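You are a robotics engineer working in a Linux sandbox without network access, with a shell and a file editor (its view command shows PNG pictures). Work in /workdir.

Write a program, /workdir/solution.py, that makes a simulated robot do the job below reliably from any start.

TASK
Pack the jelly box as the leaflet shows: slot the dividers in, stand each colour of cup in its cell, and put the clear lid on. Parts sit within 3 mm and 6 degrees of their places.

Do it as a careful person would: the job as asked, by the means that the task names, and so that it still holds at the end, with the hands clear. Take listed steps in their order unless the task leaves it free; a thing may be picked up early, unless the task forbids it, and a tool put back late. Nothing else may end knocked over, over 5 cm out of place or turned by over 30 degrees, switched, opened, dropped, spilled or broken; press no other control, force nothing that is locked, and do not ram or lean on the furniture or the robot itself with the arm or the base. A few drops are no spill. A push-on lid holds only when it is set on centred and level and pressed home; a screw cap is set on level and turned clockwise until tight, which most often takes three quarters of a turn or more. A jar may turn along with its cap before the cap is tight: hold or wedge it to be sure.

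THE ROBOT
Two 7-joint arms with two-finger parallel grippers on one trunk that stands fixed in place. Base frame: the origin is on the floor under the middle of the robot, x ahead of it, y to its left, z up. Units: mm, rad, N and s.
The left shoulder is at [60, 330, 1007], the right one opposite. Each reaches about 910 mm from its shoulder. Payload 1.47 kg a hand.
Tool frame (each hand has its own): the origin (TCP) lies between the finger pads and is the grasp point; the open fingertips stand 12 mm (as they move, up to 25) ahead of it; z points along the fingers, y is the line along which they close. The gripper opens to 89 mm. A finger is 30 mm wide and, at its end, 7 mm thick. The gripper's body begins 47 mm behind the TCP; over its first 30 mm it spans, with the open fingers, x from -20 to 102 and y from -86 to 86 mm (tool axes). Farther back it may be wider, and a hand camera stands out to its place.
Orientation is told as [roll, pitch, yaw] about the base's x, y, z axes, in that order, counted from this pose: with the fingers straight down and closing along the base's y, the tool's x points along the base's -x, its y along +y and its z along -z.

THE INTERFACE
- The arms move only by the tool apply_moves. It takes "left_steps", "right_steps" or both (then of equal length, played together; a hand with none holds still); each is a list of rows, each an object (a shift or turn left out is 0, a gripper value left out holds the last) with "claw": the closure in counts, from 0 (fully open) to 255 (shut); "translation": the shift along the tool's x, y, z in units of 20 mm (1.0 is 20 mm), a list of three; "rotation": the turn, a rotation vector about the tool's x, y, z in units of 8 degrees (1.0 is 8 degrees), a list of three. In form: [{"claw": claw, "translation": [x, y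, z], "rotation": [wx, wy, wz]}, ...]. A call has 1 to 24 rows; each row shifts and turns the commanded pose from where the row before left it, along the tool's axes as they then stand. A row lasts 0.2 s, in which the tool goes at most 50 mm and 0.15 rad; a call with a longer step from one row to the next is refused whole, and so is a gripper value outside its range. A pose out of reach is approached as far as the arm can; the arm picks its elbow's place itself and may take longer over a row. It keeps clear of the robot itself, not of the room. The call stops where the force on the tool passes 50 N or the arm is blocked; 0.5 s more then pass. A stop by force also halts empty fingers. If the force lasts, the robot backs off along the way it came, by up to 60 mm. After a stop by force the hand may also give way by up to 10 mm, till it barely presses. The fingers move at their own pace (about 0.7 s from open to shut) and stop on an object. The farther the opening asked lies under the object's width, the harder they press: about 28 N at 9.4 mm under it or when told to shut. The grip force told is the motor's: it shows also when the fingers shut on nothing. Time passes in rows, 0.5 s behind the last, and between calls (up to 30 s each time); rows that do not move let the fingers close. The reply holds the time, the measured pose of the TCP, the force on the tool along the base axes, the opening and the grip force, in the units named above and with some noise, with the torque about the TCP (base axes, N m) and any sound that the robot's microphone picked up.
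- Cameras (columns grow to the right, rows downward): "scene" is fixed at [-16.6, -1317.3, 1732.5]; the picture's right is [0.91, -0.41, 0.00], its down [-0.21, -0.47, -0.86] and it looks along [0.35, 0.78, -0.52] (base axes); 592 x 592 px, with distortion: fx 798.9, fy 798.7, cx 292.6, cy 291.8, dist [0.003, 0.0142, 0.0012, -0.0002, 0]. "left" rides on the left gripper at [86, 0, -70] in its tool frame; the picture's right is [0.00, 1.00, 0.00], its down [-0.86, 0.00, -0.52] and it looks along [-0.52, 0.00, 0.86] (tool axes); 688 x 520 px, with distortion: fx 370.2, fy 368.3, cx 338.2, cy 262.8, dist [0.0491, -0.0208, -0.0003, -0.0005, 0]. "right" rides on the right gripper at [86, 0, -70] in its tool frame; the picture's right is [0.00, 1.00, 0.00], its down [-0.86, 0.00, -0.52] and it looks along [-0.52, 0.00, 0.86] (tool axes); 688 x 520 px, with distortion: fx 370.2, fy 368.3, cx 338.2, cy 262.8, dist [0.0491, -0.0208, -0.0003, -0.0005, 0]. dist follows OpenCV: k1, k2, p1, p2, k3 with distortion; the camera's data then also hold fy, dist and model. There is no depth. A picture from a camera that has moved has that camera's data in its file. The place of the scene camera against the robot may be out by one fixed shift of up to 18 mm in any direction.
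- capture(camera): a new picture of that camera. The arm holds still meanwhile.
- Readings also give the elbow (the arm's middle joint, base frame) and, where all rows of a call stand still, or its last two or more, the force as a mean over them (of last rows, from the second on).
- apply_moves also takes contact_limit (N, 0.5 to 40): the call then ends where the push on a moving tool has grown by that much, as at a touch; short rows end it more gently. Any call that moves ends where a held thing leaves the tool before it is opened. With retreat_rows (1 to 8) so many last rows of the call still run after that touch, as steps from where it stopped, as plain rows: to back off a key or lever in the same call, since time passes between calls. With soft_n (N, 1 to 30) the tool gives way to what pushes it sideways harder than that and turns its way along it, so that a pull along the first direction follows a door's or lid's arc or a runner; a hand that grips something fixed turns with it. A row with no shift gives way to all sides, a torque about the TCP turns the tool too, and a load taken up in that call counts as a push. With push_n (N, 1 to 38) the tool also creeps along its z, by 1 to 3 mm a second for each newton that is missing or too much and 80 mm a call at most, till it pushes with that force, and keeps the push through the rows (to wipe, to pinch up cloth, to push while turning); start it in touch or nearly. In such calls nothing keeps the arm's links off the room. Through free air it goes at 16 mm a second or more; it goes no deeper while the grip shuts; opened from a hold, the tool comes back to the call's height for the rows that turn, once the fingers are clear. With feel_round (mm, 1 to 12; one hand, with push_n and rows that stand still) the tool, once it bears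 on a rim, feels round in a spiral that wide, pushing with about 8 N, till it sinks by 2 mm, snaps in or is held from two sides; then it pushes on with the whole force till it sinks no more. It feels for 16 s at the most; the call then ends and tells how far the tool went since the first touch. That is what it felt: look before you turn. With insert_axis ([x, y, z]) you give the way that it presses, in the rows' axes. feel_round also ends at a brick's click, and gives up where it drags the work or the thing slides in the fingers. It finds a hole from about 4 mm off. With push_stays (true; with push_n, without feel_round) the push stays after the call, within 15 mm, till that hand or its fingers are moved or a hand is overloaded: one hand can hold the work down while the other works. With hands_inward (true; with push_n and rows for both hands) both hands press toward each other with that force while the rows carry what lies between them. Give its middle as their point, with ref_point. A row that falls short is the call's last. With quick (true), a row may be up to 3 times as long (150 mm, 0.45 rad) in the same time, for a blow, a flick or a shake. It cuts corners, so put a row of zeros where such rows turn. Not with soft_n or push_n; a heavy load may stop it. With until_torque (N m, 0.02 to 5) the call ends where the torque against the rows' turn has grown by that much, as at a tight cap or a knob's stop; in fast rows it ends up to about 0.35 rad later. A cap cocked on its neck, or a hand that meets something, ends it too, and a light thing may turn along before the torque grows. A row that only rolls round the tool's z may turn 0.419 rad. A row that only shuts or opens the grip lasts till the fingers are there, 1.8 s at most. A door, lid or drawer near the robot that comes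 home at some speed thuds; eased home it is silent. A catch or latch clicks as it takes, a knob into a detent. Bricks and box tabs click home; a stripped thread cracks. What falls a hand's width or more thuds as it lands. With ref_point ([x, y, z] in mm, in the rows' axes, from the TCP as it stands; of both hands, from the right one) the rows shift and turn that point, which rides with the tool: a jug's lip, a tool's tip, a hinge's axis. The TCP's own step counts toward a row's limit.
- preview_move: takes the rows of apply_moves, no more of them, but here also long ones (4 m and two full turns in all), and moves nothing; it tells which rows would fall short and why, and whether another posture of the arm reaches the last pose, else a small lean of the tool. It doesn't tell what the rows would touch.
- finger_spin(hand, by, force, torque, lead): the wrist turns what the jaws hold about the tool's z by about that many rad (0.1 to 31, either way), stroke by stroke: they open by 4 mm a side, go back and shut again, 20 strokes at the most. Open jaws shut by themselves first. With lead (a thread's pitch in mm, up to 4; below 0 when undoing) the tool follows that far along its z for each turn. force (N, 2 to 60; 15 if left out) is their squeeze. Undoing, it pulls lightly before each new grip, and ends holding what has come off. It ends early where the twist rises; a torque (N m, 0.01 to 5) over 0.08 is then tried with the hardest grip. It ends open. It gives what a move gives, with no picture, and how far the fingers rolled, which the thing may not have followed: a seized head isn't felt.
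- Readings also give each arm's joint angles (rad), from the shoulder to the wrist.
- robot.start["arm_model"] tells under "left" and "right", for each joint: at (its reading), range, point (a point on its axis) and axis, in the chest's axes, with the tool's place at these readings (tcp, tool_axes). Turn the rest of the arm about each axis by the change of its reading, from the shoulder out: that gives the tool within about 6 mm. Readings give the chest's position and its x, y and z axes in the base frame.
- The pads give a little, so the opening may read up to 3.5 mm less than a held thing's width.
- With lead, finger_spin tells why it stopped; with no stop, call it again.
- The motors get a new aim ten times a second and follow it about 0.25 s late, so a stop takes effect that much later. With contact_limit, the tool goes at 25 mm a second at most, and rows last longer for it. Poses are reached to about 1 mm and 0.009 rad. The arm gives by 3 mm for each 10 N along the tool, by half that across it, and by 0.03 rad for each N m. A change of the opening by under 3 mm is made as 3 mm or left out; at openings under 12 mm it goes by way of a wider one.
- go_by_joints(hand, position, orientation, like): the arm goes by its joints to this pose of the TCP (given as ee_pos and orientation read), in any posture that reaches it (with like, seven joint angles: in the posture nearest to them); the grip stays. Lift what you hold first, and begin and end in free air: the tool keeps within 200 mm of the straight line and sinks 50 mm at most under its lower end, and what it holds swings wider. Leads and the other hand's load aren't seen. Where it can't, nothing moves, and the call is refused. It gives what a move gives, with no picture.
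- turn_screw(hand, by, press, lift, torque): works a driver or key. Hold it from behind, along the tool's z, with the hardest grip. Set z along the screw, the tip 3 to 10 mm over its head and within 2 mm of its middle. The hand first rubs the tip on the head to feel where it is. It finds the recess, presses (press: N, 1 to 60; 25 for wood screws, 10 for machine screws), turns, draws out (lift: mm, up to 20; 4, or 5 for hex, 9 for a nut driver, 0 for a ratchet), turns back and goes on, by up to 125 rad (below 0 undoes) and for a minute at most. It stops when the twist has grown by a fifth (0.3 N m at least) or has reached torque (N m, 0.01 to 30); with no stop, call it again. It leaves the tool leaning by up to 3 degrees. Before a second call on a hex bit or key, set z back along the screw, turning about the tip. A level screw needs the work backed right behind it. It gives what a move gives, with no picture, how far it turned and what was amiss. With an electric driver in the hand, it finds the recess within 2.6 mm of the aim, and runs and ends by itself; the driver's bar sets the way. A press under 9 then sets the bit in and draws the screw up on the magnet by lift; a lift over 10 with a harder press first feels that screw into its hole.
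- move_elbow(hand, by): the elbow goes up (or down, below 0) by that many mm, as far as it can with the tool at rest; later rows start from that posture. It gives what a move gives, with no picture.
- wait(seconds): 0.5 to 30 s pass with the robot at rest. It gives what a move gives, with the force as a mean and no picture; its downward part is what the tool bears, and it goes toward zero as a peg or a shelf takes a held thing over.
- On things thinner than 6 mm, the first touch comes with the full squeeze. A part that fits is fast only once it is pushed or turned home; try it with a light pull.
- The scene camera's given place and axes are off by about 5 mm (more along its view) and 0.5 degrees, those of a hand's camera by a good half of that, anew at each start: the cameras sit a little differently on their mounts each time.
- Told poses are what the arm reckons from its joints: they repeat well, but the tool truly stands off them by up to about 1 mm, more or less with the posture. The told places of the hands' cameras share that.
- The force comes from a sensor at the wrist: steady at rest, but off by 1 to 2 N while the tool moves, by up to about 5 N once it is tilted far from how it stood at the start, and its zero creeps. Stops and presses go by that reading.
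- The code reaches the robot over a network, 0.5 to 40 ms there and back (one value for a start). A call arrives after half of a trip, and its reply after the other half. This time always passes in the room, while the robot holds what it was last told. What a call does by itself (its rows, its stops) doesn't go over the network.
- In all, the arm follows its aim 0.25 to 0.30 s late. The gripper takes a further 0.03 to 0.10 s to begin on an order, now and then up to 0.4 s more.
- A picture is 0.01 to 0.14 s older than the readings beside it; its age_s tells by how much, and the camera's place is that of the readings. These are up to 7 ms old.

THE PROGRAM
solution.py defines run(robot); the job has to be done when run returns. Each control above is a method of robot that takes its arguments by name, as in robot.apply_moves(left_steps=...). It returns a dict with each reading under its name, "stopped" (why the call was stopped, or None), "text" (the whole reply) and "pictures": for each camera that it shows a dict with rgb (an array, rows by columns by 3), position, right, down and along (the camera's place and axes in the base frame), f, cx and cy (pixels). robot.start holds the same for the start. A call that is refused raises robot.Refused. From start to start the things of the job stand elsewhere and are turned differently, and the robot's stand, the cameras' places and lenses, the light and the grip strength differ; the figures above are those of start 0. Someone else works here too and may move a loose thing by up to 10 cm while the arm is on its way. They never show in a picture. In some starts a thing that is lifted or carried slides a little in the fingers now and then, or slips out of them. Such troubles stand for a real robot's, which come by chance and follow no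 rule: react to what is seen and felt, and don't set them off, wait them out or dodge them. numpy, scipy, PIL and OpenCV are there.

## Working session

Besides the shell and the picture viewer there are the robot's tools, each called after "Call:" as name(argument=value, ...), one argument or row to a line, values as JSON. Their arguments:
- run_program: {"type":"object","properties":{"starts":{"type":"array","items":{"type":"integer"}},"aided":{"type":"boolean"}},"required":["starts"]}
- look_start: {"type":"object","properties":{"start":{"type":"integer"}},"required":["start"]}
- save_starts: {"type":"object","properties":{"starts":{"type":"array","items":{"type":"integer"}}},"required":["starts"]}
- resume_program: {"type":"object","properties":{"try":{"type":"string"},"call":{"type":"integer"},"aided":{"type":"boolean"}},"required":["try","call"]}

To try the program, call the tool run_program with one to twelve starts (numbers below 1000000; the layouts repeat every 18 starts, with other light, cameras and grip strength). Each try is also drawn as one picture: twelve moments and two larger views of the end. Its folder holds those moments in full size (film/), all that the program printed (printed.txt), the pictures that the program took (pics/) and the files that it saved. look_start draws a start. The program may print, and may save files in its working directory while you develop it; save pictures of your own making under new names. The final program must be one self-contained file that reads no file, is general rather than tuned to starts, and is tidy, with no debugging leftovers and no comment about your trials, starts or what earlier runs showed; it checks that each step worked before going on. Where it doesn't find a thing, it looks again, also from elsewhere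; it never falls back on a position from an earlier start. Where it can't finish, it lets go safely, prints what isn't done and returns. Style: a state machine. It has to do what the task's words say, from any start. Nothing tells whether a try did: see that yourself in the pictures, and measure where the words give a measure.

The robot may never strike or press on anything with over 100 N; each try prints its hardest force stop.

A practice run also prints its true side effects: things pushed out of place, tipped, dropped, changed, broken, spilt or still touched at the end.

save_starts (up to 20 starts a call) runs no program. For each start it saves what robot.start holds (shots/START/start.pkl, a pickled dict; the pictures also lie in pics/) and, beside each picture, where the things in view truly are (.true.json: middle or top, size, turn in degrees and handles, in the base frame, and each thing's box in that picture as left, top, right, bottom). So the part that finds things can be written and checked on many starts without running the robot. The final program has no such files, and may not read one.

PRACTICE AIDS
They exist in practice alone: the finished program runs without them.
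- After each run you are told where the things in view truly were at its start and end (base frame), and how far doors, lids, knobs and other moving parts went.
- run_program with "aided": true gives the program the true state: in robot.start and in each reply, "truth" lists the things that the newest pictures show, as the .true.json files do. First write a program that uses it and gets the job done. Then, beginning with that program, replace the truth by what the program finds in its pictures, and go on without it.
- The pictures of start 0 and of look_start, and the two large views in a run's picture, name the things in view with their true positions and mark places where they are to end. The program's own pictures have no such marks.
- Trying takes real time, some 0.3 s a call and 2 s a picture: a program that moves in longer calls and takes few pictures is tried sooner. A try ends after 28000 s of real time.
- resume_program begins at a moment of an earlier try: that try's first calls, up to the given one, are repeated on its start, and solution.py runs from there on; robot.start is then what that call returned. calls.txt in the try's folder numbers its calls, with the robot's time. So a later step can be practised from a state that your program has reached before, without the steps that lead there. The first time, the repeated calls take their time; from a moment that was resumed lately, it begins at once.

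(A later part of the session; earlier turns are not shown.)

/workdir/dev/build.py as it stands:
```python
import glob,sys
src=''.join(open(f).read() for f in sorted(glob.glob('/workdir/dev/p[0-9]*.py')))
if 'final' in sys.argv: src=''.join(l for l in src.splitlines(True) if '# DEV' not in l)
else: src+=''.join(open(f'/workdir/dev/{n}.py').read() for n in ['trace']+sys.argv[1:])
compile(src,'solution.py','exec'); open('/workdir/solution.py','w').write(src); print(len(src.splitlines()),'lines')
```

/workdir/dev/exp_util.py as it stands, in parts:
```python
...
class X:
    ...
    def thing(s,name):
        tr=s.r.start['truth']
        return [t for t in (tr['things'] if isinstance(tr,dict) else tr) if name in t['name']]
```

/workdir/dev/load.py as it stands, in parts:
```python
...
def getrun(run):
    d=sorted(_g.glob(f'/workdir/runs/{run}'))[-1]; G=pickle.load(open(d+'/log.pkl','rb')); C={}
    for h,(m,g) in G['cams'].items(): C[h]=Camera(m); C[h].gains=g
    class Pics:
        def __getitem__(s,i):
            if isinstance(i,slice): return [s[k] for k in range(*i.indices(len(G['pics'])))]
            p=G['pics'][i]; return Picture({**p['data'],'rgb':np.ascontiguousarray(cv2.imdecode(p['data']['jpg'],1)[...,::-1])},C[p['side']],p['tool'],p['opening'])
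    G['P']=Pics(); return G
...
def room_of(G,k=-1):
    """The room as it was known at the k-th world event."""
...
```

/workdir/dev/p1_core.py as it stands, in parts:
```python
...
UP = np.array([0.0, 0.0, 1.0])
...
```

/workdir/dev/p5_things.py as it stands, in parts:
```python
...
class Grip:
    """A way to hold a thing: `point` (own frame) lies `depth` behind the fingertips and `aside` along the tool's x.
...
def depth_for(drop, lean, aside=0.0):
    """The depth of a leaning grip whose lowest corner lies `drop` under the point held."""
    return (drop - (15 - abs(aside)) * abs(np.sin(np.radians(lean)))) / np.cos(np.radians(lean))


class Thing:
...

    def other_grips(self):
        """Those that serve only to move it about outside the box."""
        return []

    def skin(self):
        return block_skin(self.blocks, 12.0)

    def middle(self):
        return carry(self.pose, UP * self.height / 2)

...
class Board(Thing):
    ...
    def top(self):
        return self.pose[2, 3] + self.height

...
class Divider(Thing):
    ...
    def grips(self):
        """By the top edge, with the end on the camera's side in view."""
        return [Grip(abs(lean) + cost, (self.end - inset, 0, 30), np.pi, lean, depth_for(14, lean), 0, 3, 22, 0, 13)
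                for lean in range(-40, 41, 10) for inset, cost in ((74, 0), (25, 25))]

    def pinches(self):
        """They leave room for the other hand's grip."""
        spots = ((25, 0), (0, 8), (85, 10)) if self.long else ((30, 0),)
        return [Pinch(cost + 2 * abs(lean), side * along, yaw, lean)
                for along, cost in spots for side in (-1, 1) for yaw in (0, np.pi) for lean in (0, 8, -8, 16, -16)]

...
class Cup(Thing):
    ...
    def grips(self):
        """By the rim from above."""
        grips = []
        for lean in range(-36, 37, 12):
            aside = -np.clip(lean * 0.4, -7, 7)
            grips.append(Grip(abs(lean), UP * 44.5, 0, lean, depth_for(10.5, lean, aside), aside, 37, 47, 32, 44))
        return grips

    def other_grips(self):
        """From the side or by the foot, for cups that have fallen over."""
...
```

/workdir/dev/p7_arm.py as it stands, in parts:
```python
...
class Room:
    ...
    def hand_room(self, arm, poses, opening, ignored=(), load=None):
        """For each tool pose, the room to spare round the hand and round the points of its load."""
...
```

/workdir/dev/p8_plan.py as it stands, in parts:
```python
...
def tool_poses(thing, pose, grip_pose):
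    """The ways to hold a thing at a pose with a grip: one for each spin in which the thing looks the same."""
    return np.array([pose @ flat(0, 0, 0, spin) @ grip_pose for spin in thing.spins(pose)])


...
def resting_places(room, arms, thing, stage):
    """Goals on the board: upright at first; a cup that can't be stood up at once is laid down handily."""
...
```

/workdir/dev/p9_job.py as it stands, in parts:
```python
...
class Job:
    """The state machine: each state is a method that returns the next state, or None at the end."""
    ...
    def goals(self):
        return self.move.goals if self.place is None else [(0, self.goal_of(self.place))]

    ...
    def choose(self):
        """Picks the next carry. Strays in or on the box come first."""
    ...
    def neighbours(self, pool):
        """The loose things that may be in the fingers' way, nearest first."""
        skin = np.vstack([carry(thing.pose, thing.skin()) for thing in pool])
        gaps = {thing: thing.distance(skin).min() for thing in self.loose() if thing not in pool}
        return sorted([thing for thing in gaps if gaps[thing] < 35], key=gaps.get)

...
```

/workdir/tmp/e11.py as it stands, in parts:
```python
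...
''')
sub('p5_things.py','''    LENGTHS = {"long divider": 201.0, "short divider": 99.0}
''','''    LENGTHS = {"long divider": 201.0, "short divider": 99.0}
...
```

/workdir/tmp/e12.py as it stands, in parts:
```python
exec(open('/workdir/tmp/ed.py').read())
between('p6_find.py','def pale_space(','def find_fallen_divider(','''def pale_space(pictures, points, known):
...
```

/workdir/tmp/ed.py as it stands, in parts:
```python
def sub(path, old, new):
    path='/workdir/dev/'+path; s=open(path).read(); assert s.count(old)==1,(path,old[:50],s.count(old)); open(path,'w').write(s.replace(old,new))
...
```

View /workdir/runs/014_start22/film.png

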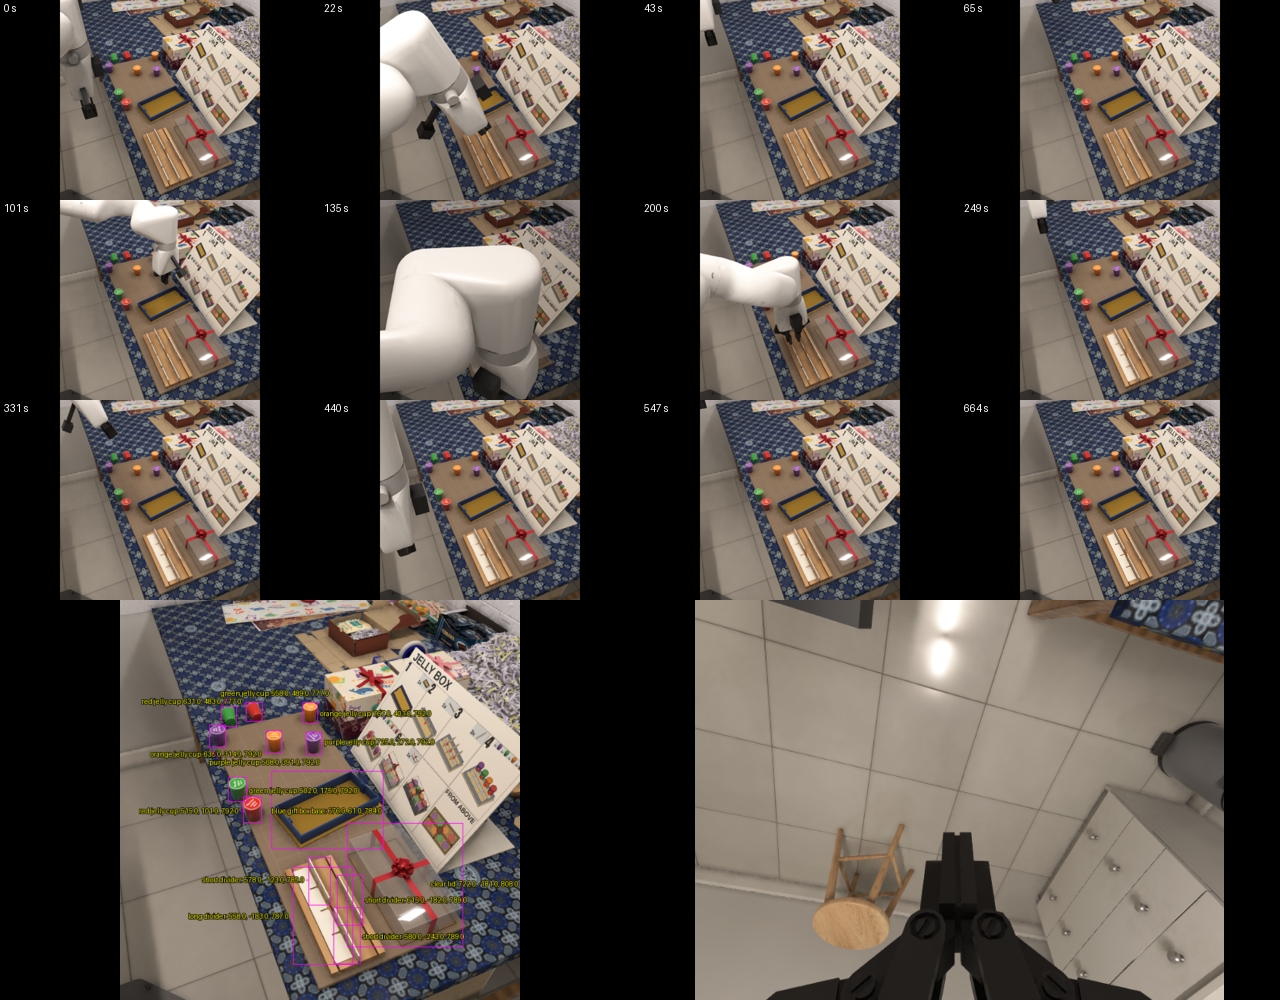

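```bash
cd /workdir && grep -v "== \(carry\|align\|set_down\|let_go\|lift\)" runs/014_start19/log.txt | cut -c1-200 | sed -n 14,200p
```

```text
165 sho [0.85, 0.17]
165 [('gre', 0, 0.97), ('gre', 0, 0.91), ('red', 0, 0.91), ('pur', 0, 0.9), ('pur', 0, 0.88), ('ora', 0, 0.82), ('red', 0, 0.82), ('ora', 0, 0.77)]
165 world lid[-0.5 -0.6 -1. ] sho[-0.  -0.4 -0.9] sho[-0.2 -0.4 -0.3] lon[-0.4 -0.3 -0.2] sho[-0.1 -0.6 -0.9] gre[ 1.   1.  -0.4] gre[ 2.  -1.  -0.4] red[ 2.   0.  -0.4] pur[ 0.   0.  -0.4] pur[-2.   
165 == choose p38 cpu42
165 == inspect p38 cpu42
197 fit long divider p39 [108  94] [112  94] moved [-0.1 -0.4  0.4] [-0.  -0.1 -0.1] err[ 0.1 -0.3  0.2] tilt 0/0 yaw0.1
197 seat long divider [-117.3 -213.4    1.6] [76.9  0.1]
197 == grasp p40 cpu43
199 fit long divider p40 [106  93 100] [112  94 106] moved [ 0.2 -0.  -0.1] [ 0.   0.2 -0.1] err[ 0.1 -0.1  0.1] tilt 0/0 yaw0.0
210 grip long divider right cost 0 8 [0.  0.2 0.2] 2.40 24.60 
213 DROP long divider 0.00 [ 442.8 -206.4  879.3]
215 DIP long divider 0.00 22.30
215 SETBACK the long divider has slipped out of the fingers
215 == recover p41 cpu43
216 == survey p41 cpu43
284 == recognise p63 cpu44
284 box [np.float64(0.83), np.float64(0.83)]
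284 sho [0.99, 0.74, 0.99, 0.99]
284 sho [0.99, 0.53, 0.98, 1.0]
284 lon [0.99, 0.53, 0.98, 0.88]
284 sho [0.98, 0.43]
284 [('red', 0, 1.0), ('gre', 0, 0.98), ('ora', 0, 0.95), ('pur', 0, 0.95), ('gre', 0, 0.91), ('red', 0, 0.87), ('pur', 0, 0.82), ('ora', 0, 0.76)]
284 world lid[-0.1 -0.6 -1.3] sho[-0.6 -0.3 -0.6] sho[-0.7 -0.2 -0.4] lon[-0.7  0.1 -0.6] sho[-0.5 -0.9 -0.2] red[ 1.   1.  -9.4] gre[ 2.  -1.  -0.4] ora[ 0.   1.  -0.4] pur[ 0.   0.  -0.4] gre[ 1.   
284 == choose p63 cpu64
284 == inspect p63 cpu64
315 fit long divider p64 [101  91] [112  92] moved [ 0.8 -2.  -0. ] [-0.  -0.2  0.2] err[ 1.3  0.9 -0.6] tilt 0/0 yaw0.1
315 seat long divider [-114.8 -210.4    0.7] [77.   0.2]
315 == grasp p65 cpu64
321 fit long divider p65 [99 76 91] [112  92 106] moved [-0.8  0.4 -1.1] [-0.  -0.2 -0.1] err[ 0.9  0.1 -1.7] tilt 0/0 yaw0.0
332 grip long divider left cost 0 12 [-0.1  0.1  0.3] 2.40 24.80 
340 held long divider p66 [30] [30] moved [ 1.4 -0.   0.5] [-0.  1. -0.] err[ 1.1  1.6 -1.3] tilt 1/1 yaw-0.2
340 fit box p66 [186] [252] moved [1.9 0.8 0. ] [0.  0.  0.2] err[ 1.1  1.1 -0.4] tilt 0/0 yaw0.3
343 held long divider p67 [30] [30] moved [ 0.1 -0.   0. ] [0. 0. 0.] err[ 1.1  1.  -1.6] tilt 0/1 yaw0.3
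343 fit box p67 [166] [207] moved [ 0.2 -0.2 -0. ] [0. 0. 0.] err[ 1.4  0.9 -0.4] tilt 0/0 yaw0.3
346 leg 37 [ 0.1 -0.5]
347 leg 32 [-0.3  0.2]
348 leg 28 [-0.6  0.2]
350 leg 24 [0.6 0.4]
351 leg 20 [-0.1 -0.6]
352 leg 16 [0.2 0.6]
353 leg 5 [-0.2  0. ]
359 down -1.10 [-0.1 -0.2] [ -0.9   0.8   4.5 -50.  370.  -90. ]
363 == verify p68 cpu65
370 fit box p69 [299] [314] moved [-0.2 -0.5 -0. ] [0.  0.  0.2] err[ 1.3  0.4 -0.4] tilt 0/0 yaw0.5
370 fit box p69 [116] [189] moved [-0.4  0.1  0. ] [ 0.   0.  -0.2] err[ 0.8  0.4 -0.4] tilt 0/0 yaw0.4
370 fit long divider p69 [101  69] [112  92] moved [-0.9 -0.6 -0.2] [-0.  -0.1  0. ] err[ 0.7  1.1 -0.6] tilt 0/0 yaw0.3
370 seat long divider [-0.2 -0.3 -0.2] [0.1 0.1]
370 == choose p70 cpu65
370 == inspect p70 cpu66
377 fit short divider p71 [54 54] [60 54] moved [ 1.6 -1.8 -1.9] [ 0.  -0.2  0.1] err[ 1.2  1.3 -2.5] tilt 0/0 yaw0.2
377 seat short divider [-161.5  119.4   -1.1] [13.2  0.2]
377 == grasp p72 cpu66
379 fit short divider p72 [48 54 54] [60 54 54] moved [ 0.9 -0.1 -0.4] [-0.  -0.2  0.1] err[ 1.3  2.2 -2.9] tilt 0/0 yaw0.2
390 grip short divider left cost 0 14 [-0.4  0.7  0.4] 2.40 24.00 
393 DROP short divider 0.00 [ 480.5 -147.3  876.9]
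395 DIP short divider 0.00 23.10
395 SETBACK the short divider has slipped out of the fingers
395 == recover p73 cpu67
396 == survey p73 cpu67
488 == recognise p97 cpu68
488 box [np.float64(0.82), np.float64(0.82)]
488 sho [0.7, 0.87]
488 sho [0.7, 0.7]
488 sho [0.7, 0.2]
488 [('gre', 0, 1.0), ('pur', 0, 0.97), ('pur', 0, 0.96), ('gre', 0, 0.96), ('red', 0, 0.92), ('red', 0, 0.91), ('ora', 0, 0.85), ('ora', 0, 0.69)]
488 world lon[ 0.6  0.6 -0.6] lid[-0.2 -0.3 -1.6] sho[-0.6 -0.5 -0.6] sho[-0.6 -0.7 -0.6] sho[-0.2  0.1 -0.1] gre[ 1.   1.  -0.4] pur[ 1.   1.  -0.4] pur[ 0.   0.  -0.4] gre[ 2.  -1.  -0.4] red[ 2.   
488 == choose p97 cpu90
488 == inspect p97 cpu90
521 fit short divider p98 [60 54] [60 54] moved [-0.2 -1.  -0.2] [ 0.  -0.1  0.2] err[ 0.8 -0.2 -0.3] tilt 0/0 yaw0.4
521 seat short divider [-229.5   97.2    1.1] [12.8  0.1]
521 == grasp p99 cpu91
523 fit short divider p99 [60 54 54] [60 54 54] moved [ 0.  -0.   0.1] [ 0. -0.  0.] err[ 0.8 -0.1 -0.2] tilt 0/0 yaw0.4
533 grip short divider right cost 0 9 [-0.   0.1  0.1] 2.40 24.80 
542 held short divider p100 [30] [30] moved [-0.4  0.   0. ] [0. 0. 0.] err[ 0.4 -0.  -0.1] tilt 0/1 yaw-0.5
542 fit box p100 [211] [227] moved [-0.2 -0.9  0. ] [0.  0.  0.1] err[ 0.7 -1.  -0.4] tilt 0/0 yaw0.3
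544 held short divider p101 [30] [30] moved [-0.  0.  0.] [0. 0. 0.] err[0.6 0.3 0.2] tilt 0/0 yaw-0.5
544 fit box p101 [229] [241] moved [0.  0.2 0. ] [ 0.  0. -0.] err[ 0.7 -0.7 -0.4] tilt 0/0 yaw0.3
548 leg 37 [0.5 0.7]
549 leg 32 [-0.3 -0.8]
550 leg 28 [0.4 0.6]
551 leg 24 [-0.3 -0.6]
552 leg 20 [-0.6  0.7]
554 leg 16 [ 0.3 -0.3]
555 leg 5 [ 0.3 -0. ]
562 down 0.50 [ 0.6 -0. ] [  1.    0.2   3.2 -10.  -30.    0. ]
566 == verify p102 cpu91
573 fit box p103 [184] [227] moved [-0.1  0.3  0. ] [ 0.   0.  -0.1] err[ 0.5  0.5 -0.4] tilt 0/0 yaw0.2
573 fit box p103 [283] [295] moved [ 0.1 -0.3  0. ] [0.  0.  0.1] err[ 0.6  0.3 -0.4] tilt 0/0 yaw0.3
573 fit short divider p103 [60 54] [60 54] moved [ 0.4  0.9 -0.2] [-0.  -0.3 -0.1] err[ 0.8 -0.3 -0.6] tilt 0/0 yaw0.2
573 seat short divider [-0.3 -0.9 -0.2] [0.1 0.3]
573 == choose p104 cpu92
573 == inspect p104 cpu92
582 fit short divider p105 [60 54] [60 54] moved [ 0.2 -0.4 -0.2] [-0.   0.   0.4] err[-0.2 -0.4 -0.8] tilt 0/0 yaw-0.3
582 seat short divider [-160.3   68.5    0.6] [12.6  0. ]
582 == grasp p106 cpu92
584 fit short divider p106 [60 54 54] [60 54 54] moved [ 0.  -0.   0.2] [-0.  -0.1 -0. ] err[-0.1 -0.4 -0.7] tilt 0/0 yaw-0.4
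595 grip short divider right cost 0 10 [0.2 0.1 0.4] 2.40 24.50 
599 DROP short divider 0.35 [496.8 -89.3 881.9]
601 DIP short divider 0.00 21.90
601 SETBACK the short divider has slipped out of the fingers
601 == recover p107 cpu92
602 == survey p107 cpu92
680 == recognise p131 cpu94
680 box [np.float64(0.82), np.float64(0.82)]
680 sho [0.97, 0.35]
680 sho [0.35, 0.25]
680 in place s 0.09
680 in place s 0.11
680 dropped s False 0.26 0.07
680 dropped s True 0.47 0.59
680 [('gre', 0, 0.97), ('gre', 0, 0.9), ('pur', 0, 0.88), ('red', 0, 0.88), ('pur', 0, 0.86), ('red', 0, 0.82), ('ora', 0, 0.81), ('ora', 0, 0.74)]
680 world lon[-1.2 -0.5 -0.6] sho[ 0.   0.4 -0.6] lid[-0.2 -0.5 -1.5] sho[-0.1 -0.3 -0.9] sho[ 1.5 -2.2 -1.1] gre[ 1.   1.  -0.4] gre[ 2.  -1.  -0.4] pur[ 0.   0.  -0.4] red[ 2.   3.  -0.4] pur[-2.   
680 == choose p131 cpu115
680 == inspect p131 cpu115
720 fit short divider p132 [60 54] [60 54] moved [-0.3 -0.9  1.3] [0.  0.  0.1] err[ 0.8 -0.7  0.5] tilt 0/0 yaw-0.3
720 seat short divider [-280.1   94.8    1.8] [12.7  0. ]
720 == grasp p133 cpu116
721 fit short divider p133 [60 54 54] [60 54 54] moved [-0.   0.1 -0.2] [ 0.   0.1 -0. ] err[ 0.7 -0.7  0.3] tilt 0/0 yaw-0.3
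732 grip short divider right cost 0 9 [0.2 0.8 0.3] 2.40 24.80 
738 held short divider p134 [30] [30] moved [-0.5  0.  -0.2] [ 0.   0.5 -0. ] err[ 0.5 -0.4 -0.4] tilt 1/0 yaw-0.0
738 fit box p134 [279] [297] moved [ 0.7 -0.7 -0. ] [ 0.   0.  -0.2] err[ 0.8  0.3 -0.4] tilt 0/0 yaw0.2
741 held short divider p135 [30] [30] moved [ 0.1 -0.   0. ] [0. 0. 0.] err[ 0.6  0.  -0.4] tilt 0/0 yaw-0.5
741 fit box p135 [238] [256] moved [ 0.1  0.  -0. ] [0. 0. 0.] err[ 0.9  0.3 -0.4] tilt 0/0 yaw0.2
745 leg 37 [0.4 0.3]
746 leg 32 [0.3 0.4]
747 leg 28 [ 0.1 -0.8]
748 leg 24 [-0.5  0.4]
749 leg 20 [0.4 0.5]
750 leg 16 [-0.4 -0.5]
752 leg 5 [-0.3  0.3]
759 down 0.50 [-0.   0.5] [ -0.2  -1.    4.4  70.  110.   20. ]
763 == verify p136 cpu116
770 fit box p137 [131] [184] moved [ 0.2 -0.  -0. ] [0. 0. 0.] err[ 0.1  0.4 -0.4] tilt 0/0 yaw0.2
770 fit box p137 [294] [311] moved [-0.4  0.  -0. ] [0. 0. 0.] err[-0.3  0.3 -0.4] tilt 0/0 yaw0.3
770 fit short divider p137 [60 54] [60 54] moved [-0.  0.  0.] [-0.   0.   0.2] err[-0.  -0.6 -0.3] tilt 0/0 yaw0.4
770 seat short divider [ 0.  -0.2  0. ] [0.2 0. ]
770 == choose p138 cpu116
770 == inspect p138 cpu118
780 off flat 11.51
780 fit short divider p139 [39 58] [90 90] moved [ 1.4 -2.8 -0.2] [-0.7 -2.2 -0. ] err[ 1.2 -0.4 -4.1] tilt 90/92 yaw0.8
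780 notches 1.32 0.02
780 == grasp p140 cpu119
782 off flat 14.38
782 fit short divider p140 [62 72 74] [90 90 90] moved [-2.6  4.4 -0.2] [-0.6 -0.9 -2.8] err[ 1.2 -2.2  0.8] tilt 89/92 yaw-0.1
795 touched [ 1.1 -0.3 -4.7] [ -0.2  -0.3   2.6 -40.   60.   10. ]
797 grip short divider right cost 0 27 [ 0.5 -0.3 -1.9] 30.40 16.50 
806 == hand_over p141 cpu119
807 == grasp p141 cpu119
826 grip short divider left cost 0 44 [0.4 0.3 0.7] 2.70 24.90 
843 held short divider p141 [30] [30] moved [ 1.1  0.  -0.4] [-0.  1. -0.] err[ 0.6  0.9 -0.7] tilt 1/0 yaw0.1
843 fit box p141 [247] [267] moved [1.2 0.7 0. ] [0.  0.  0.1] err[ 0.8  1.3 -0.4] tilt 0/0 yaw0.4
846 held short divider p142 [30] [30] moved [-0.  0.  0.] [0. 0. 0.] err[ 0.8  0.5 -0.4] tilt 1/1 yaw-0.3
846 fit box p142 [145] [173] moved [-0.  -0.1  0. ] [0. 0. 0.] err[ 0.8  1.2 -0.4] tilt 0/0 yaw0.4
849 leg 37 [ 0.5 -0.9]
850 leg 32 [-0.1  0.3]
852 leg 28 [-0.2 -0. ]
853 leg 24 [-0.3  0.1]
854 leg 20 [-0.1 -0. ]
855 leg 16 [-0.1 -0. ]
856 leg 5 [-0.1 -0.4]
864 down 0.30 [ 0.2 -0.5] [ -0.9   0.5   4.5 100.   30.    0. ]
868 == verify p143 cpu120
875 fit box p144 [177] [208] moved [-0.6  0.1  0. ] [0. 0. 0.] err[ 0.1  1.2 -0.4] tilt 0/0 yaw0.4
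875 fit box p144 [275] [282] moved [ 1.  -0.1  0. ] [0. 0. 0.] err[ 1.1  1.3 -0.4] tilt 0/0 yaw0.5
875 fit short divider p144 [42 48] [58 54] moved [-0.4  0.8 -2.3] [ 0.  -0.3  0.5] err[ 1.3  2.  -2.7] tilt 0/0 yaw-0.1
875 seat short divider [ 0.3 -0.5 -2.3] [0.4 0.3]
875 == choose p145 cpu120
875 == finish p145 cpu120
```

```bash
cd /workdir && cat dev/load.py tmp/k2.py dev/trace.py; ls runs/014_start22 runs/014_start22/pics | head -30
```

```text
import glob as _g
for _f in sorted(_g.glob('/workdir/dev/p[0-9]*.py'))+['/workdir/dev/exp_util.py','/workdir/dev/trace.py']: exec(compile(open(_f).read(),_f,'exec'))
def meanpose(M): return frame(np.mean([m[:3,3] for m in M],0),Rotation.from_matrix([m[:3,:3] for m in M]).mean().as_matrix())
def draw(p,sets,scale=1.5,crop=None,gamma=0.75):
    im=(255*(p.rgb[...,::-1]/255.)**gamma).astype(np.uint8); o=np.zeros(2)
    if crop: im=im[crop[1]:crop[3],crop[0]:crop[2]];o=np.array(crop[:2])
    im=cv2.resize(im,None,fx=scale,fy=scale,interpolation=cv2.INTER_CUBIC)
    for P,c in sets:
        P=np.asarray(P); uv=p.project(P) if P.shape[-1]==3 else P
        for u in (uv-o+.5)*scale-.5:
            if abs(u).max()<1e4: cv2.circle(im,(int(round(u[0])),int(round(u[1]))),1 if scale>=1.5 else 0,c,-1)
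    return im
def sheet(tiles,cols,name='/workdir/tmp/m.png'):
    h=max(t.shape[0] for t in tiles);w=max(t.shape[1] for t in tiles);W=np.zeros((h*((len(tiles)+cols-1)//cols),w*cols,3),np.uint8)
    for k,t in enumerate(tiles): W[k//cols*h:k//cols*h+t.shape[0],k%cols*w:k%cols*w+t.shape[1]]=t
    cv2.imwrite(name,W)
NOMINAL=frame((86,0,-70),np.array([[0,1,0],[-0.856,0,-0.517],[-0.517,0,0.856]]).T)
NOMINAL[:3,:3]=Rotation.from_matrix(NOMINAL[:3,:3]).as_matrix()
def loadrun(run):
    L=pickle.load(open(f'/workdir/runs/{run}/log.pkl','rb'))
    M={h:meanpose([inverse(l['told'])@Picture.told_pose(l['pic']) for l in L if l['hand']==h]) for h in set(l['hand'] for l in L)-{'scene'}}
    C={h:Camera(M[h]) for h in M}
    for l in L:
        if l['hand']!='scene': l['P']=Picture(l['pic'],C[l['hand']],l['told'],l['opening'])
    return L
def truth_of(s):
    import json
    seen={}
    for c in ('scene','left','right'):
        for t in json.load(open(f'/workdir/shots/{s%18}/pics/000_{c}.true.json'))['things']: seen[(t['name'],tuple(t['centre']))]=t
    return list(seen.values())
VERBOSE=True

def getrun(run):
    d=sorted(_g.glob(f'/workdir/runs/{run}'))[-1]; G=pickle.load(open(d+'/log.pkl','rb')); C={}
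    for h,(m,g) in G['cams'].items(): C[h]=Camera(m); C[h].gains=g
    class Pics:
        def __getitem__(s,i):
            if isinstance(i,slice): return [s[k] for k in range(*i.indices(len(G['pics'])))]
            p=G['pics'][i]; return Picture({**p['data'],'rgb':np.ascontiguousarray(cv2.imdecode(p['data']['jpg'],1)[...,::-1])},C[p['side']],p['tool'],p['opening'])
    G['P']=Pics(); return G
def make(name,pose):
    return Cup(pose,name.split()[0]) if 'cup' in name else Divider(pose,name) if 'divider' in name else {'lid':Lid,'box':Box}[name](pose)
def oldsets():
    for s,d in pickle.load(open('/workdir/tmp/sets.pkl','rb')).items():
        C={}
        for h,(m,g) in d['cams'].items(): C[h]=Camera(m); C[h].gains=g
        yield s,[Picture(p,C[h],t,o) for p,h,t,o in d['pics']],Board(d['board']),Box(d['box'])
def truepose(G,i,thing):
    n=thing.name.replace(' cup',' jelly cup'); c=[t for t in G['pics'][i]['truth'] if n in t['name']]
    return min(c,key=lambda t:np.linalg.norm(thing.middle()-t['centre'])) if c else None
def marks(p,thing,pose=None):
    o=[px for _,_,px,_ in outline_in(p,thing,thing.pose if pose is None else pose,(),1)]
    return np.vstack(o) if o else np.zeros((0,2))
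class FakeRobot:
    def __init__(s,G):
        s.start=dict(G['start']); s.start['pictures']={h:[p['data'] for p in G['pics'] if p['side']==h][0] for h in('left','right')}
def room_of(G,k=-1):
    """The room as it was known at the k-th world event."""
    w=[e for e in G['events'] if e['kind']=='world'][k]; R=FakeRobot(G); arms=[Arm(R,'right'),Arm(R,'left')]
    for a in arms: a.camera.mount,a.camera.gains=G['cams'][a.side]; a.joints=a.linkage.solve(a.parking)[0][0]; a.pose=a.parking
    room=Room(arms,w['box'][2,3]-9); room.box=Box(w['box']); room.board=Board(w['board']); room.things=[make(*t) for t in w['things']]
    P=G['P'][w['n']-24:w['n']] if k not in(0,) and w['n']>40 else G['P'][0:24]
    room.holder=find_holder(P,room.board,room.box)
    room.map_clutter(agreed_points([DepthMap(a,b) for a,b in zip(P[::2],P[1::2])]))
    return room,arms,P
exec(open('/workdir/dev/load.py').read())
import time
G=getrun('013_start7'); room,arms,P=room_of(G,0)
J=Job.__new__(Job); J.arms,J.room,J.seated,J.carries,J.contents_checked=arms,room,{},0,False; J.arm=arms[0]
d=[t for t in room.things if t.name=='long divider'][0]; p0=d.pose
for dx,flip in ((0,1),(0,-1),(8,1),(-80,1),(-80,-1)):
    d.pose=frame(p0[:3,3]*[1,1,0]+[dx,0,room.floor+9+(17 if dx>-50 else 0)+1.5],p0[:3,:3]@turn([flip*np.pi/2,0,0]))@frame(-UP*15)
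    t=time.time(); s=J.choose(); m=J.move; print(dx,flip,s.__name__,m.thing.name,m.arm.side,round(m.cost),m.grip.cost,J.passing,J.place,room.leeway,round(time.time()-t,1),m.goals[0][1][:3,3])
    if J.passing:
        g=m.arm; c,goal,pose,q=best_pose(room,g,d,m.goals,m.grip.pose,39,(d,)); old=g.pose,g.joints; g.pose,g.load,g.load_pose,g.opening=pose,d,inverse(m.grip.pose),30; J.arm=g
        k=J.other(); k.set_opening=lambda w:None; t=time.time(); J.hand_over(); m=J.move
        print('   taker',m.arm.side,round(m.cost),m.grip.cost,J.place,round(time.time()-t,1),'giver camx',pose[0,0].round(1)); k.opening=22
        print('   route',len(route(room,k,best_pose(room,k,d,[(0,d.pose)],m.grip.pose,22)[3])))
        g.load=None; g.pose,g.joints=old


import pickle, time, traceback
np.set_printoptions(precision=1, suppress=True, linewidth=200)
LOG = dict(pics=[], lines=[], truth=None, events=[], t=0)
def say(*a):
    LOG['lines'].append(f"{LOG['t']:.0f} " + ' '.join(f'{x:.2f}' if isinstance(x, (float, np.floating)) else str(x) for x in a))
def true_of(thing, pose):
    n = thing.name.replace(' cup', ' jelly cup').replace('box', 'box base')
    c = [t for t in LOG['truth'] or [] if n in t['name']]
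    if not c: return ''
    m = carry(pose, UP * {'lid': 39, 'box': 15}.get(thing.name, thing.height / 2))
    t = min(c, key=lambda t: np.linalg.norm(m - t['centre']))
    tilt = np.degrees(np.arccos(np.clip(pose[2, 2], -1, 1)))
    return f"err{m - t['centre']} tilt {tilt:.0f}/{t['tilt']}" + ('' if 'cup' in n else f" yaw{wrap(np.degrees(yaw_of(pose)) - t['yaw'], 180):.1f}")
def trace(kind, who, *a):
    if kind == 'read':
        LOG['t'] = who.reply.get('t', 0); LOG.setdefault('reads', []).append((LOG['t'], who.side, LOG.get('state'), who.asked, who.opening, who.squeeze, who.load and who.load.name, who.pose, who.wrench, who.stopped))
        if who.load is not None and (who.squeeze < 5 or not who.holds()): say('DIP', who.load.name, who.opening, who.squeeze)
    if kind == 'look':
        LOG['truth'] = a[0].get('truth'); d = dict(a[0]['pictures'][who.side]); rgb = d.pop('rgb')
        d['jpg'] = cv2.imencode('.jpg', np.asarray(rgb)[..., 2::-1], [cv2.IMWRITE_JPEG_QUALITY, 96, cv2.IMWRITE_JPEG_SAMPLING_FACTOR, cv2.IMWRITE_JPEG_SAMPLING_FACTOR_444])[1]
        LOG['pics'].append(dict(side=who.side, data=d, tool=who.pose, opening=who.opening, truth=LOG['truth'], state=LOG.get('state'), mount=who.camera.mount, joints=who.joints))
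    if kind == 'state':
        LOG['state'] = a[0].__name__; LOG['job'] = who; say('==', LOG['state'], f"p{len(LOG['pics'])} cpu{time.process_time():.0f}")
    if kind == 'world':
        say('world', ' '.join(f"{t.name[:3]}{true_of(t, t.pose)[3:].split(' tilt')[0] or t.middle()}" for t in who.room.things))
        LOG['events'].append(dict(kind='world', n=len(LOG['pics']), heights=who.room.clutter.heights.astype(np.float32), box=who.room.box.pose, board=who.room.board.pose, things=[(t.name, t.pose) for t in who.room.things]))
    if kind in ('fit', 'held'):
        thing, fit = a; d = inverse(thing.pose) @ fit.pose
        say(kind, thing.name, f"p{len(LOG['pics']) - 1}", fit.hits, fit.seen, 'moved', carry(d, UP * thing.height / 2) - UP * thing.height / 2, np.degrees(turn_vector(d[:3, :3])), true_of(thing, fit.pose))
        LOG['events'].append(dict(kind=kind, n=len(LOG['pics']), k=len(fit.seen), name=thing.name, before=thing.pose, after=fit.pose, box=who.room.box.pose, things=[(t.name, t.pose) for t in who.room.things if t is not thing]))
_run = run
def run(robot):
    try: _run(robot)
    except Exception: print(traceback.format_exc()[-900:]); say(traceback.format_exc())
    finally:
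        job = LOG.pop('job'); LOG['cams'] = {a.side: (a.camera.mount, a.camera.gains) for a in job.arms}; LOG['complaints'] = job.complaints
        LOG['start'] = {k: v for k, v in robot.start.items() if k != 'pictures'}
        open('log.txt', 'w').write('\n'.join(LOG['lines'])); pickle.dump(LOG, open('log.pkl', 'wb'))
runs/014_start22:
calls.txt
film
film.png
log.pkl
log.txt
pics
printed.txt
solution.py

runs/014_start22/pics:
000_left.json
000_left.png
000_right.json
000_right.png
000_scene.json
000_scene.png
008_right.json
008_right.png
011_right.json
011_right.png
015_right.json
015_right.png
018_right.json
018_right.png
023_right.json
023_right.png
026_right.json
026_right.png
029_right.json
```

```bash
cd /workdir && cat > tmp/k3.py <<'E'
exec(open('/workdir/dev/load.py').read())
import time,sys
G=getrun('014_start22'); room,arms,P=room_of(G,1)
J=Job.__new__(Job); J.arms,J.room,J.seated,J.carries,J.contents_checked=arms,room,{},0,False; J.arm=arms[0]
d=[t for t in room.things if t.name=='long divider'][0]
print(d.middle(),room.board.top())
for n in J.neighbours([d]):
    print(n.name,n.middle(),len(resting_places(room,arms,n,0)))
    for g in (n.grips()+n.other_grips()):
        ps=tool_poses(n,n.pose,g.pose); print('  ',g.cost,room.hand_room(arms[0],ps,g.wide).round(1),end='')
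    print()
t=time.time()
try:
    s=J.choose(); m=J.move; print(s.__name__,m.thing.name,m.arm.side,round(m.cost),m.grip.cost,J.passing,J.place,room.leeway,round(time.time()-t,1),m.goals[0][1][:3,3])
except Setback as e: print(e)
E
python3 tmp/k3.py; grep -n "def finger_blocks" -A14 dev/p*.py; grep -n "def tip_reach" -A5 dev/p*.py
```

```text
[ 558.  -182.7  787.6] 768.4319674917706
short divider [ 577.9 -122.3  788.1] 28
   40 [ -3.6 -10.3]   65 [-10.3 -10.2]   30 [-1.9 -2.1]   55 [-2.2 -1.7]   20 [-1.9 -2.1]   45 [-2.2 -1.8]   10 [-1.9 -2.1]   35 [-2.3 -1.8]   0 [-2.  -2.3]   25 [-2.3 -2. ]   10 [-1.8 -2.3]   35 [-2.1 -1.9]   20 [-1.8 -2.2]   45 [-2.1 -1.9]   30 [-1.7 -2.2]   55 [-2.1 -1.9]   40 [-1.7 -2.1]   65 [-2.  -1.8]
short divider [ 580.3 -242.4  788.1] 28
   40 [-10.4  -1.2]   65 [-10.5  -0.9]   30 [-1.1 -1.3]   55 [-1.4 -1. ]   20 [-1.1 -1.3]   45 [-1.5 -1. ]   10 [-1.2 -1.3]   35 [-1.5 -1. ]   0 [-1.2 -1.5]   25 [-1.5 -1.2]   10 [-1.  -1.5]   35 [-1.3 -1.2]   20 [-1.  -1.5]   45 [-1.3 -1.1]   30 [-1.  -1.4]   55 [-1.3 -1.1]   40 [-0.9 -1.3]   65 [-1.2 -1. ]
no way to get hold of: long divider
dev/p3_fit.py:165:def finger_blocks(opening, grow=0.0):
dev/p3_fit.py-166-    tip, inner = tip_reach(opening), opening / 2
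dev/p3_fit.py-167-    blocks = []
dev/p3_fit.py-168-    for side in (-1, 1):
dev/p3_fit.py-169-        blocks.append(block((-15 - grow, 15 + grow), (side * (inner - grow), side * (inner + 7 + grow)),
dev/p3_fit.py-170-                            (tip - 40, tip + grow)))
dev/p3_fit.py-171-        blocks.append(block((-11 - grow, 11 + grow), (side * (inner - grow), side * (inner + 14 + grow)),
dev/p3_fit.py-172-                            (tip - 52, tip - 7 + grow)))
dev/p3_fit.py-173-        blocks.append(block((-19 - grow, 19 + grow), (side * min(inner, 10), side * (max(inner, 25) + 30 + grow)),
dev/p3_fit.py-174-                            (-70, tip - 44 + grow)))
dev/p3_fit.py-175-    return blocks
dev/p3_fit.py:160:def tip_reach(opening):
dev/p3_fit.py-161-    """How far the fingertips stand ahead of the TCP: they swing forward as they close."""
dev/p3_fit.py-162-    return np.sqrt(55.0 ** 2 - (opening / 2 - 9.0) ** 2) - 30.0
dev/p3_fit.py-163-
dev/p3_fit.py-164-
dev/p3_fit.py-165-def finger_blocks(opening, grow=0.0):
```

```bash
cd /workdir && cat > tmp/e.py <<'E'
exec(open('/workdir/tmp/ed.py').read())
sub('p5_things.py','''    def pinches(self):
''','''    def other_grips(self):
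        """With the very fingertips, where something lies close beside it."""
        return [Grip(60 + abs(lean), UP * 30, np.pi, lean, depth_for(8, lean), 0, 3, 14, 0, 13) for lean in (0, 10, -10)]

    def pinches(self):
''')
E
cat tmp/ed.py; python3 tmp/e.py; python3 tmp/k3.py | tail -1; python3 dev/build.py drop; grep -n "" runs/014_start22/calls.txt | sed -n '1,3p;150,185p' | cut -c1-150
```

```text
def sub(path, old, new):
    path='/workdir/dev/'+path; s=open(path).read(); assert s.count(old)==1,(path,old[:50],s.count(old)); open(path,'w').write(s.replace(old,new))
def between(path, a, b, new):
    path='/workdir/dev/'+path; s=open(path).read(); assert s.count(a)==1,(path,a,s.count(a)); i=s.index(a); j=s.index(b,i) if b else len(s); open(path,'w').write(s[:i]+new+s[j:])
inspect short divider right 77 60 False None 0 3.9 [573.5 202.1 768.4]
2153 lines
1:1 1.5 s go_by_joints
2:2 2.9 s go_by_joints
3:3 4.5 s go_by_joints
150:150 203.5 s apply_moves
151:151 205.7 s apply_moves
152:152 208.5 s apply_moves
153:153 209.4 s apply_moves
154:154 211.2 s apply_moves
155:155 212.6 s apply_moves
156:156 213.7 s go_by_joints
157:157 214.8 s apply_moves
158:158 215.8 s apply_moves
159:159 216.6 s apply_moves
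160:160 217.4 s apply_moves
161:161 219.7 s go_by_joints
162:162 220.4 s apply_moves
163:163 220.5 s capture
164:164 221.5 s apply_moves
165:165 222.3 s apply_moves
166:166 222.3 s capture
167:167 223.8 s go_by_joints
168:168 224.5 s apply_moves
169:169 224.6 s capture
170:170 225.6 s apply_moves
171:171 226.3 s apply_moves
172:172 226.4 s capture
173:173 228.2 s go_by_joints
174:174 229.0 s apply_moves
175:175 229.0 s capture
176:176 230.0 s apply_moves
177:177 230.8 s apply_moves
178:178 230.8 s capture
179:179 232.1 s go_by_joints
180:180 233.3 s go_by_joints
181:181 234.1 s apply_moves
182:182 234.1 s capture
183:183 235.2 s apply_moves
184:184 235.9 s apply_moves
185:185 236.0 s capture
```

Call:
run_program(
  starts=[22,24,28],
  aided=true,
)

```text
start 22: the program ran to its end; ended at 890 s after 638 calls; force stops 0; side effects: none; picture: runs/015_start22/film.png
truly, at the start (base frame, mm): blue gift box base middle [676.0, 61.0, 784.0], turned -168.0 degrees; long divider middle [543.0, -184.0, 789.0], turned -89.0 degrees; short divider middle [578.0, -123.0, 789.0], turned -89.0 degrees; short divider middle [580.0, -243.0, 789.0], turned -89.0 degrees; short divider middle [615.0, -182.0, 789.0], turned -89.0 degrees; red jelly cup middle [631.0, 483.0, 777.0], turned 1.0 degrees; orange jelly cup middle [635.0, 314.0, 792.0], turned 158.0 degrees; green jelly cup middle [558.0, 489.0, 777.0], turned -84.0 degrees; purple jelly cup middle [508.0, 391.0, 792.0], turned -94.0 degrees; red jelly cup middle [515.0, 101.0, 792.0], turned 35.0 degrees; orange jelly cup middle [767.0, 401.0, 792.0], turned -17.0 degrees; green jelly cup middle [502.0, 175.0, 792.0], turned 81.0 degrees; purple jelly cup middle [725.0, 272.0, 792.0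], turned 107.0 degrees; clear lid middle [722.0, -181.0, 808.0], turned -89.0 degrees; divider holder middle [579.0, -183.0, 777.0], turned -89.0 degrees
truly, at the end (base frame, mm): blue gift box base middle [676.0, 61.0, 784.0], turned -168.0 degrees; long divider middle [548.0, -184.0, 787.0], turned -88.0 degrees; short divider middle [578.0, -123.0, 789.0], turned -88.0 degrees; short divider middle [526.0, 9.0, 784.0], turned -89.0 degrees; short divider middle [615.0, -182.0, 789.0], turned -88.0 degrees; red jelly cup middle [631.0, 483.0, 777.0], turned 1.0 degrees; orange jelly cup middle [635.0, 314.0, 792.0], turned 158.0 degrees; green jelly cup middle [558.0, 489.0, 777.0], turned -84.0 degrees; purple jelly cup middle [508.0, 391.0, 792.0], turned -94.0 degrees; red jelly cup middle [515.0, 101.0, 792.0], turned 35.0 degrees; orange jelly cup middle [767.0, 401.0, 792.0], turned -17.0 degrees; green jelly cup middle [502.0, 175.0, 792.0], turned 81.0 degrees; purple jelly cup middle [725.0, 272.0, 792.0], turned 107.0 degrees; clear lid middle [722.0, -181.0, 808.0], turned -89.0 degrees
setback: the long divider has slipped out of the fingers
setback: the fingers missed the long divider
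setback: the fingers missed the long divider
setback: the fingers missed the long divider
setback: the fingers missed the long divider
Not done: long divider, short divider, short divider, short divider, purple cup, green cup, orange cup, red cup, red cup, orange cup, green cup, purple cup, lid

start 24: the program ran to its end; ended at 2812 s after 1780 calls; force stops 0; side effects: none; picture: runs/015_start24/film.png
truly, at the start (base frame, mm): blue gift box base middle [612.0, 120.0, 784.0], turned 92.0 degrees; long divider middle [449.0, -145.0, 789.0], turned -90.0 degrees; short divider middle [485.0, -85.0, 789.0], turned -90.0 degrees; short divider middle [485.0, -205.0, 789.0], turned -90.0 degrees; short divider middle [521.0, -145.0, 789.0], turned -90.0 degrees; red jelly cup middle [518.0, 420.0, 792.0], turned -3.0 degrees; orange jelly cup middle [429.0, 286.0, 792.0], turned 98.0 degrees; green jelly cup middle [607.0, 521.0, 777.0], turned -174.0 degrees; purple jelly cup middle [505.0, 350.0, 792.0], turned 104.0 degrees; red jelly cup middle [472.0, 32.0, 792.0], turned 168.0 degrees; orange jelly cup middle [457.0, 516.0, 777.0], turned -150.0 degrees; green jelly cup middle [430.0, 137.0, 792.0], turned 108.0 degrees; purple jelly cup middle [589.0, 275.0, 792.0], turned 36.0 degrees; clear lid middle [628.0, -145.0, 808.0], turned -90.0 degrees; divider holder middle [485.0, -145.0, 777.0], turned -90.0 degrees; brown work board middle [555.0, 110.0, 764.0], turned -90.0 degrees
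truly, at the end (base frame, mm): blue gift box base middle [612.0, 120.0, 784.0], turned 93.0 degrees; long divider middle [612.0, 120.0, 788.0], turned -87.0 degrees; short divider middle [612.0, 120.0, 788.0], turned -177.0 degrees; short divider middle [553.0, -143.0, 770.0], turned -91.0 degrees; short divider middle [614.0, 69.0, 788.0], turned 3.0 degrees; red jelly cup middle [518.0, 420.0, 792.0], turned -3.0 degrees; orange jelly cup middle [429.0, 286.0, 792.0], turned 98.0 degrees; green jelly cup middle [607.0, 521.0, 777.0], turned -174.0 degrees; purple jelly cup middle [505.0, 350.0, 792.0], turned 104.0 degrees; red jelly cup middle [472.0, 32.0, 792.0], turned 168.0 degrees; orange jelly cup middle [457.0, 516.0, 777.0], turned -150.0 degrees; green jelly cup middle [430.0, 137.0, 792.0], turned 108.0 degrees; purple jelly cup middle [589.0, 275.0, 792.0], turned 36.0 degrees; clear lid middle [636.0, -110.0, 808.0], turned -90.0 degrees
setback: the long divider has slipped out of the fingers
setback: the short divider has slipped out of the fingers
setback: the short divider has slipped out of the fingers
Not done: short divider, purple cup, green cup, orange cup, red cup, red cup, orange cup, green cup, purple cup, lid

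start 28: the program ran to its end; ended at 1225 s after 926 calls; force stops 0; side effects: none; picture: runs/015_start28/film.png
truly, at the start (base frame, mm): blue gift box base middle [509.0, 122.0, 784.0], turned -9.0 degrees; long divider middle [399.0, -145.0, 789.0], turned -90.0 degrees; short divider middle [435.0, -85.0, 789.0], turned -90.0 degrees; short divider middle [435.0, -205.0, 789.0], turned -90.0 degrees; short divider middle [471.0, -145.0, 789.0], turned -90.0 degrees; red jelly cup middle [483.0, 359.0, 792.0], turned -140.0 degrees; orange jelly cup middle [425.0, 504.0, 783.0], turned 85.0 degrees; green jelly cup middle [469.0, 268.0, 792.0], turned 98.0 degrees; purple jelly cup middle [519.0, 428.0, 792.0], turned -177.0 degrees; red jelly cup middle [553.0, 320.0, 792.0], turned 46.0 degrees; orange jelly cup middle [524.0, 530.0, 777.0], turned 168.0 degrees; green jelly cup middle [328.0, 395.0, 777.0], turned -91.0 degrees; purple jelly cup middle [368.0, 246.0, 792.0], turned 42.0 degrees; clear lid middle [578.0, -145.0, 808.0], turned -90.0 degrees; divider holder middle [435.0, -145.0, 777.0], turned -90.0 degrees; brown work board middle [505.0, 110.0, 764.0], turned -90.0 degrees
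truly, at the end (base frame, mm): blue gift box base middle [510.0, 120.0, 784.0], turned -9.0 degrees; long divider middle [510.0, 120.0, 788.0], turned 171.0 degrees; short divider middle [460.0, 128.0, 788.0], turned 82.0 degrees; short divider middle [510.0, 120.0, 788.0], turned -99.0 degrees; short divider middle [560.0, 112.0, 788.0], turned 81.0 degrees; red jelly cup middle [483.0, 359.0, 792.0], turned -140.0 degrees; orange jelly cup middle [425.0, 504.0, 783.0], turned 85.0 degrees; green jelly cup middle [469.0, 268.0, 792.0], turned 98.0 degrees; purple jelly cup middle [519.0, 428.0, 792.0], turned -177.0 degrees; red jelly cup middle [553.0, 320.0, 792.0], turned 46.0 degrees; orange jelly cup middle [524.0, 530.0, 777.0], turned 168.0 degrees; green jelly cup middle [328.0, 395.0, 777.0], turned -91.0 degrees; purple jelly cup middle [368.0, 246.0, 792.0], turned 42.0 degrees; clear lid middle [578.0, -145.0, 808.0], turned -90.0 degrees
setback: the long divider has slipped out of the fingers
setback: the short divider has slipped out of the fingers
setback: the short divider has slipped out of the fingers
setback: the short divider has slipped out of the fingers
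setback: the fingers missed the short divider
The box is packed and the lid is on.
```

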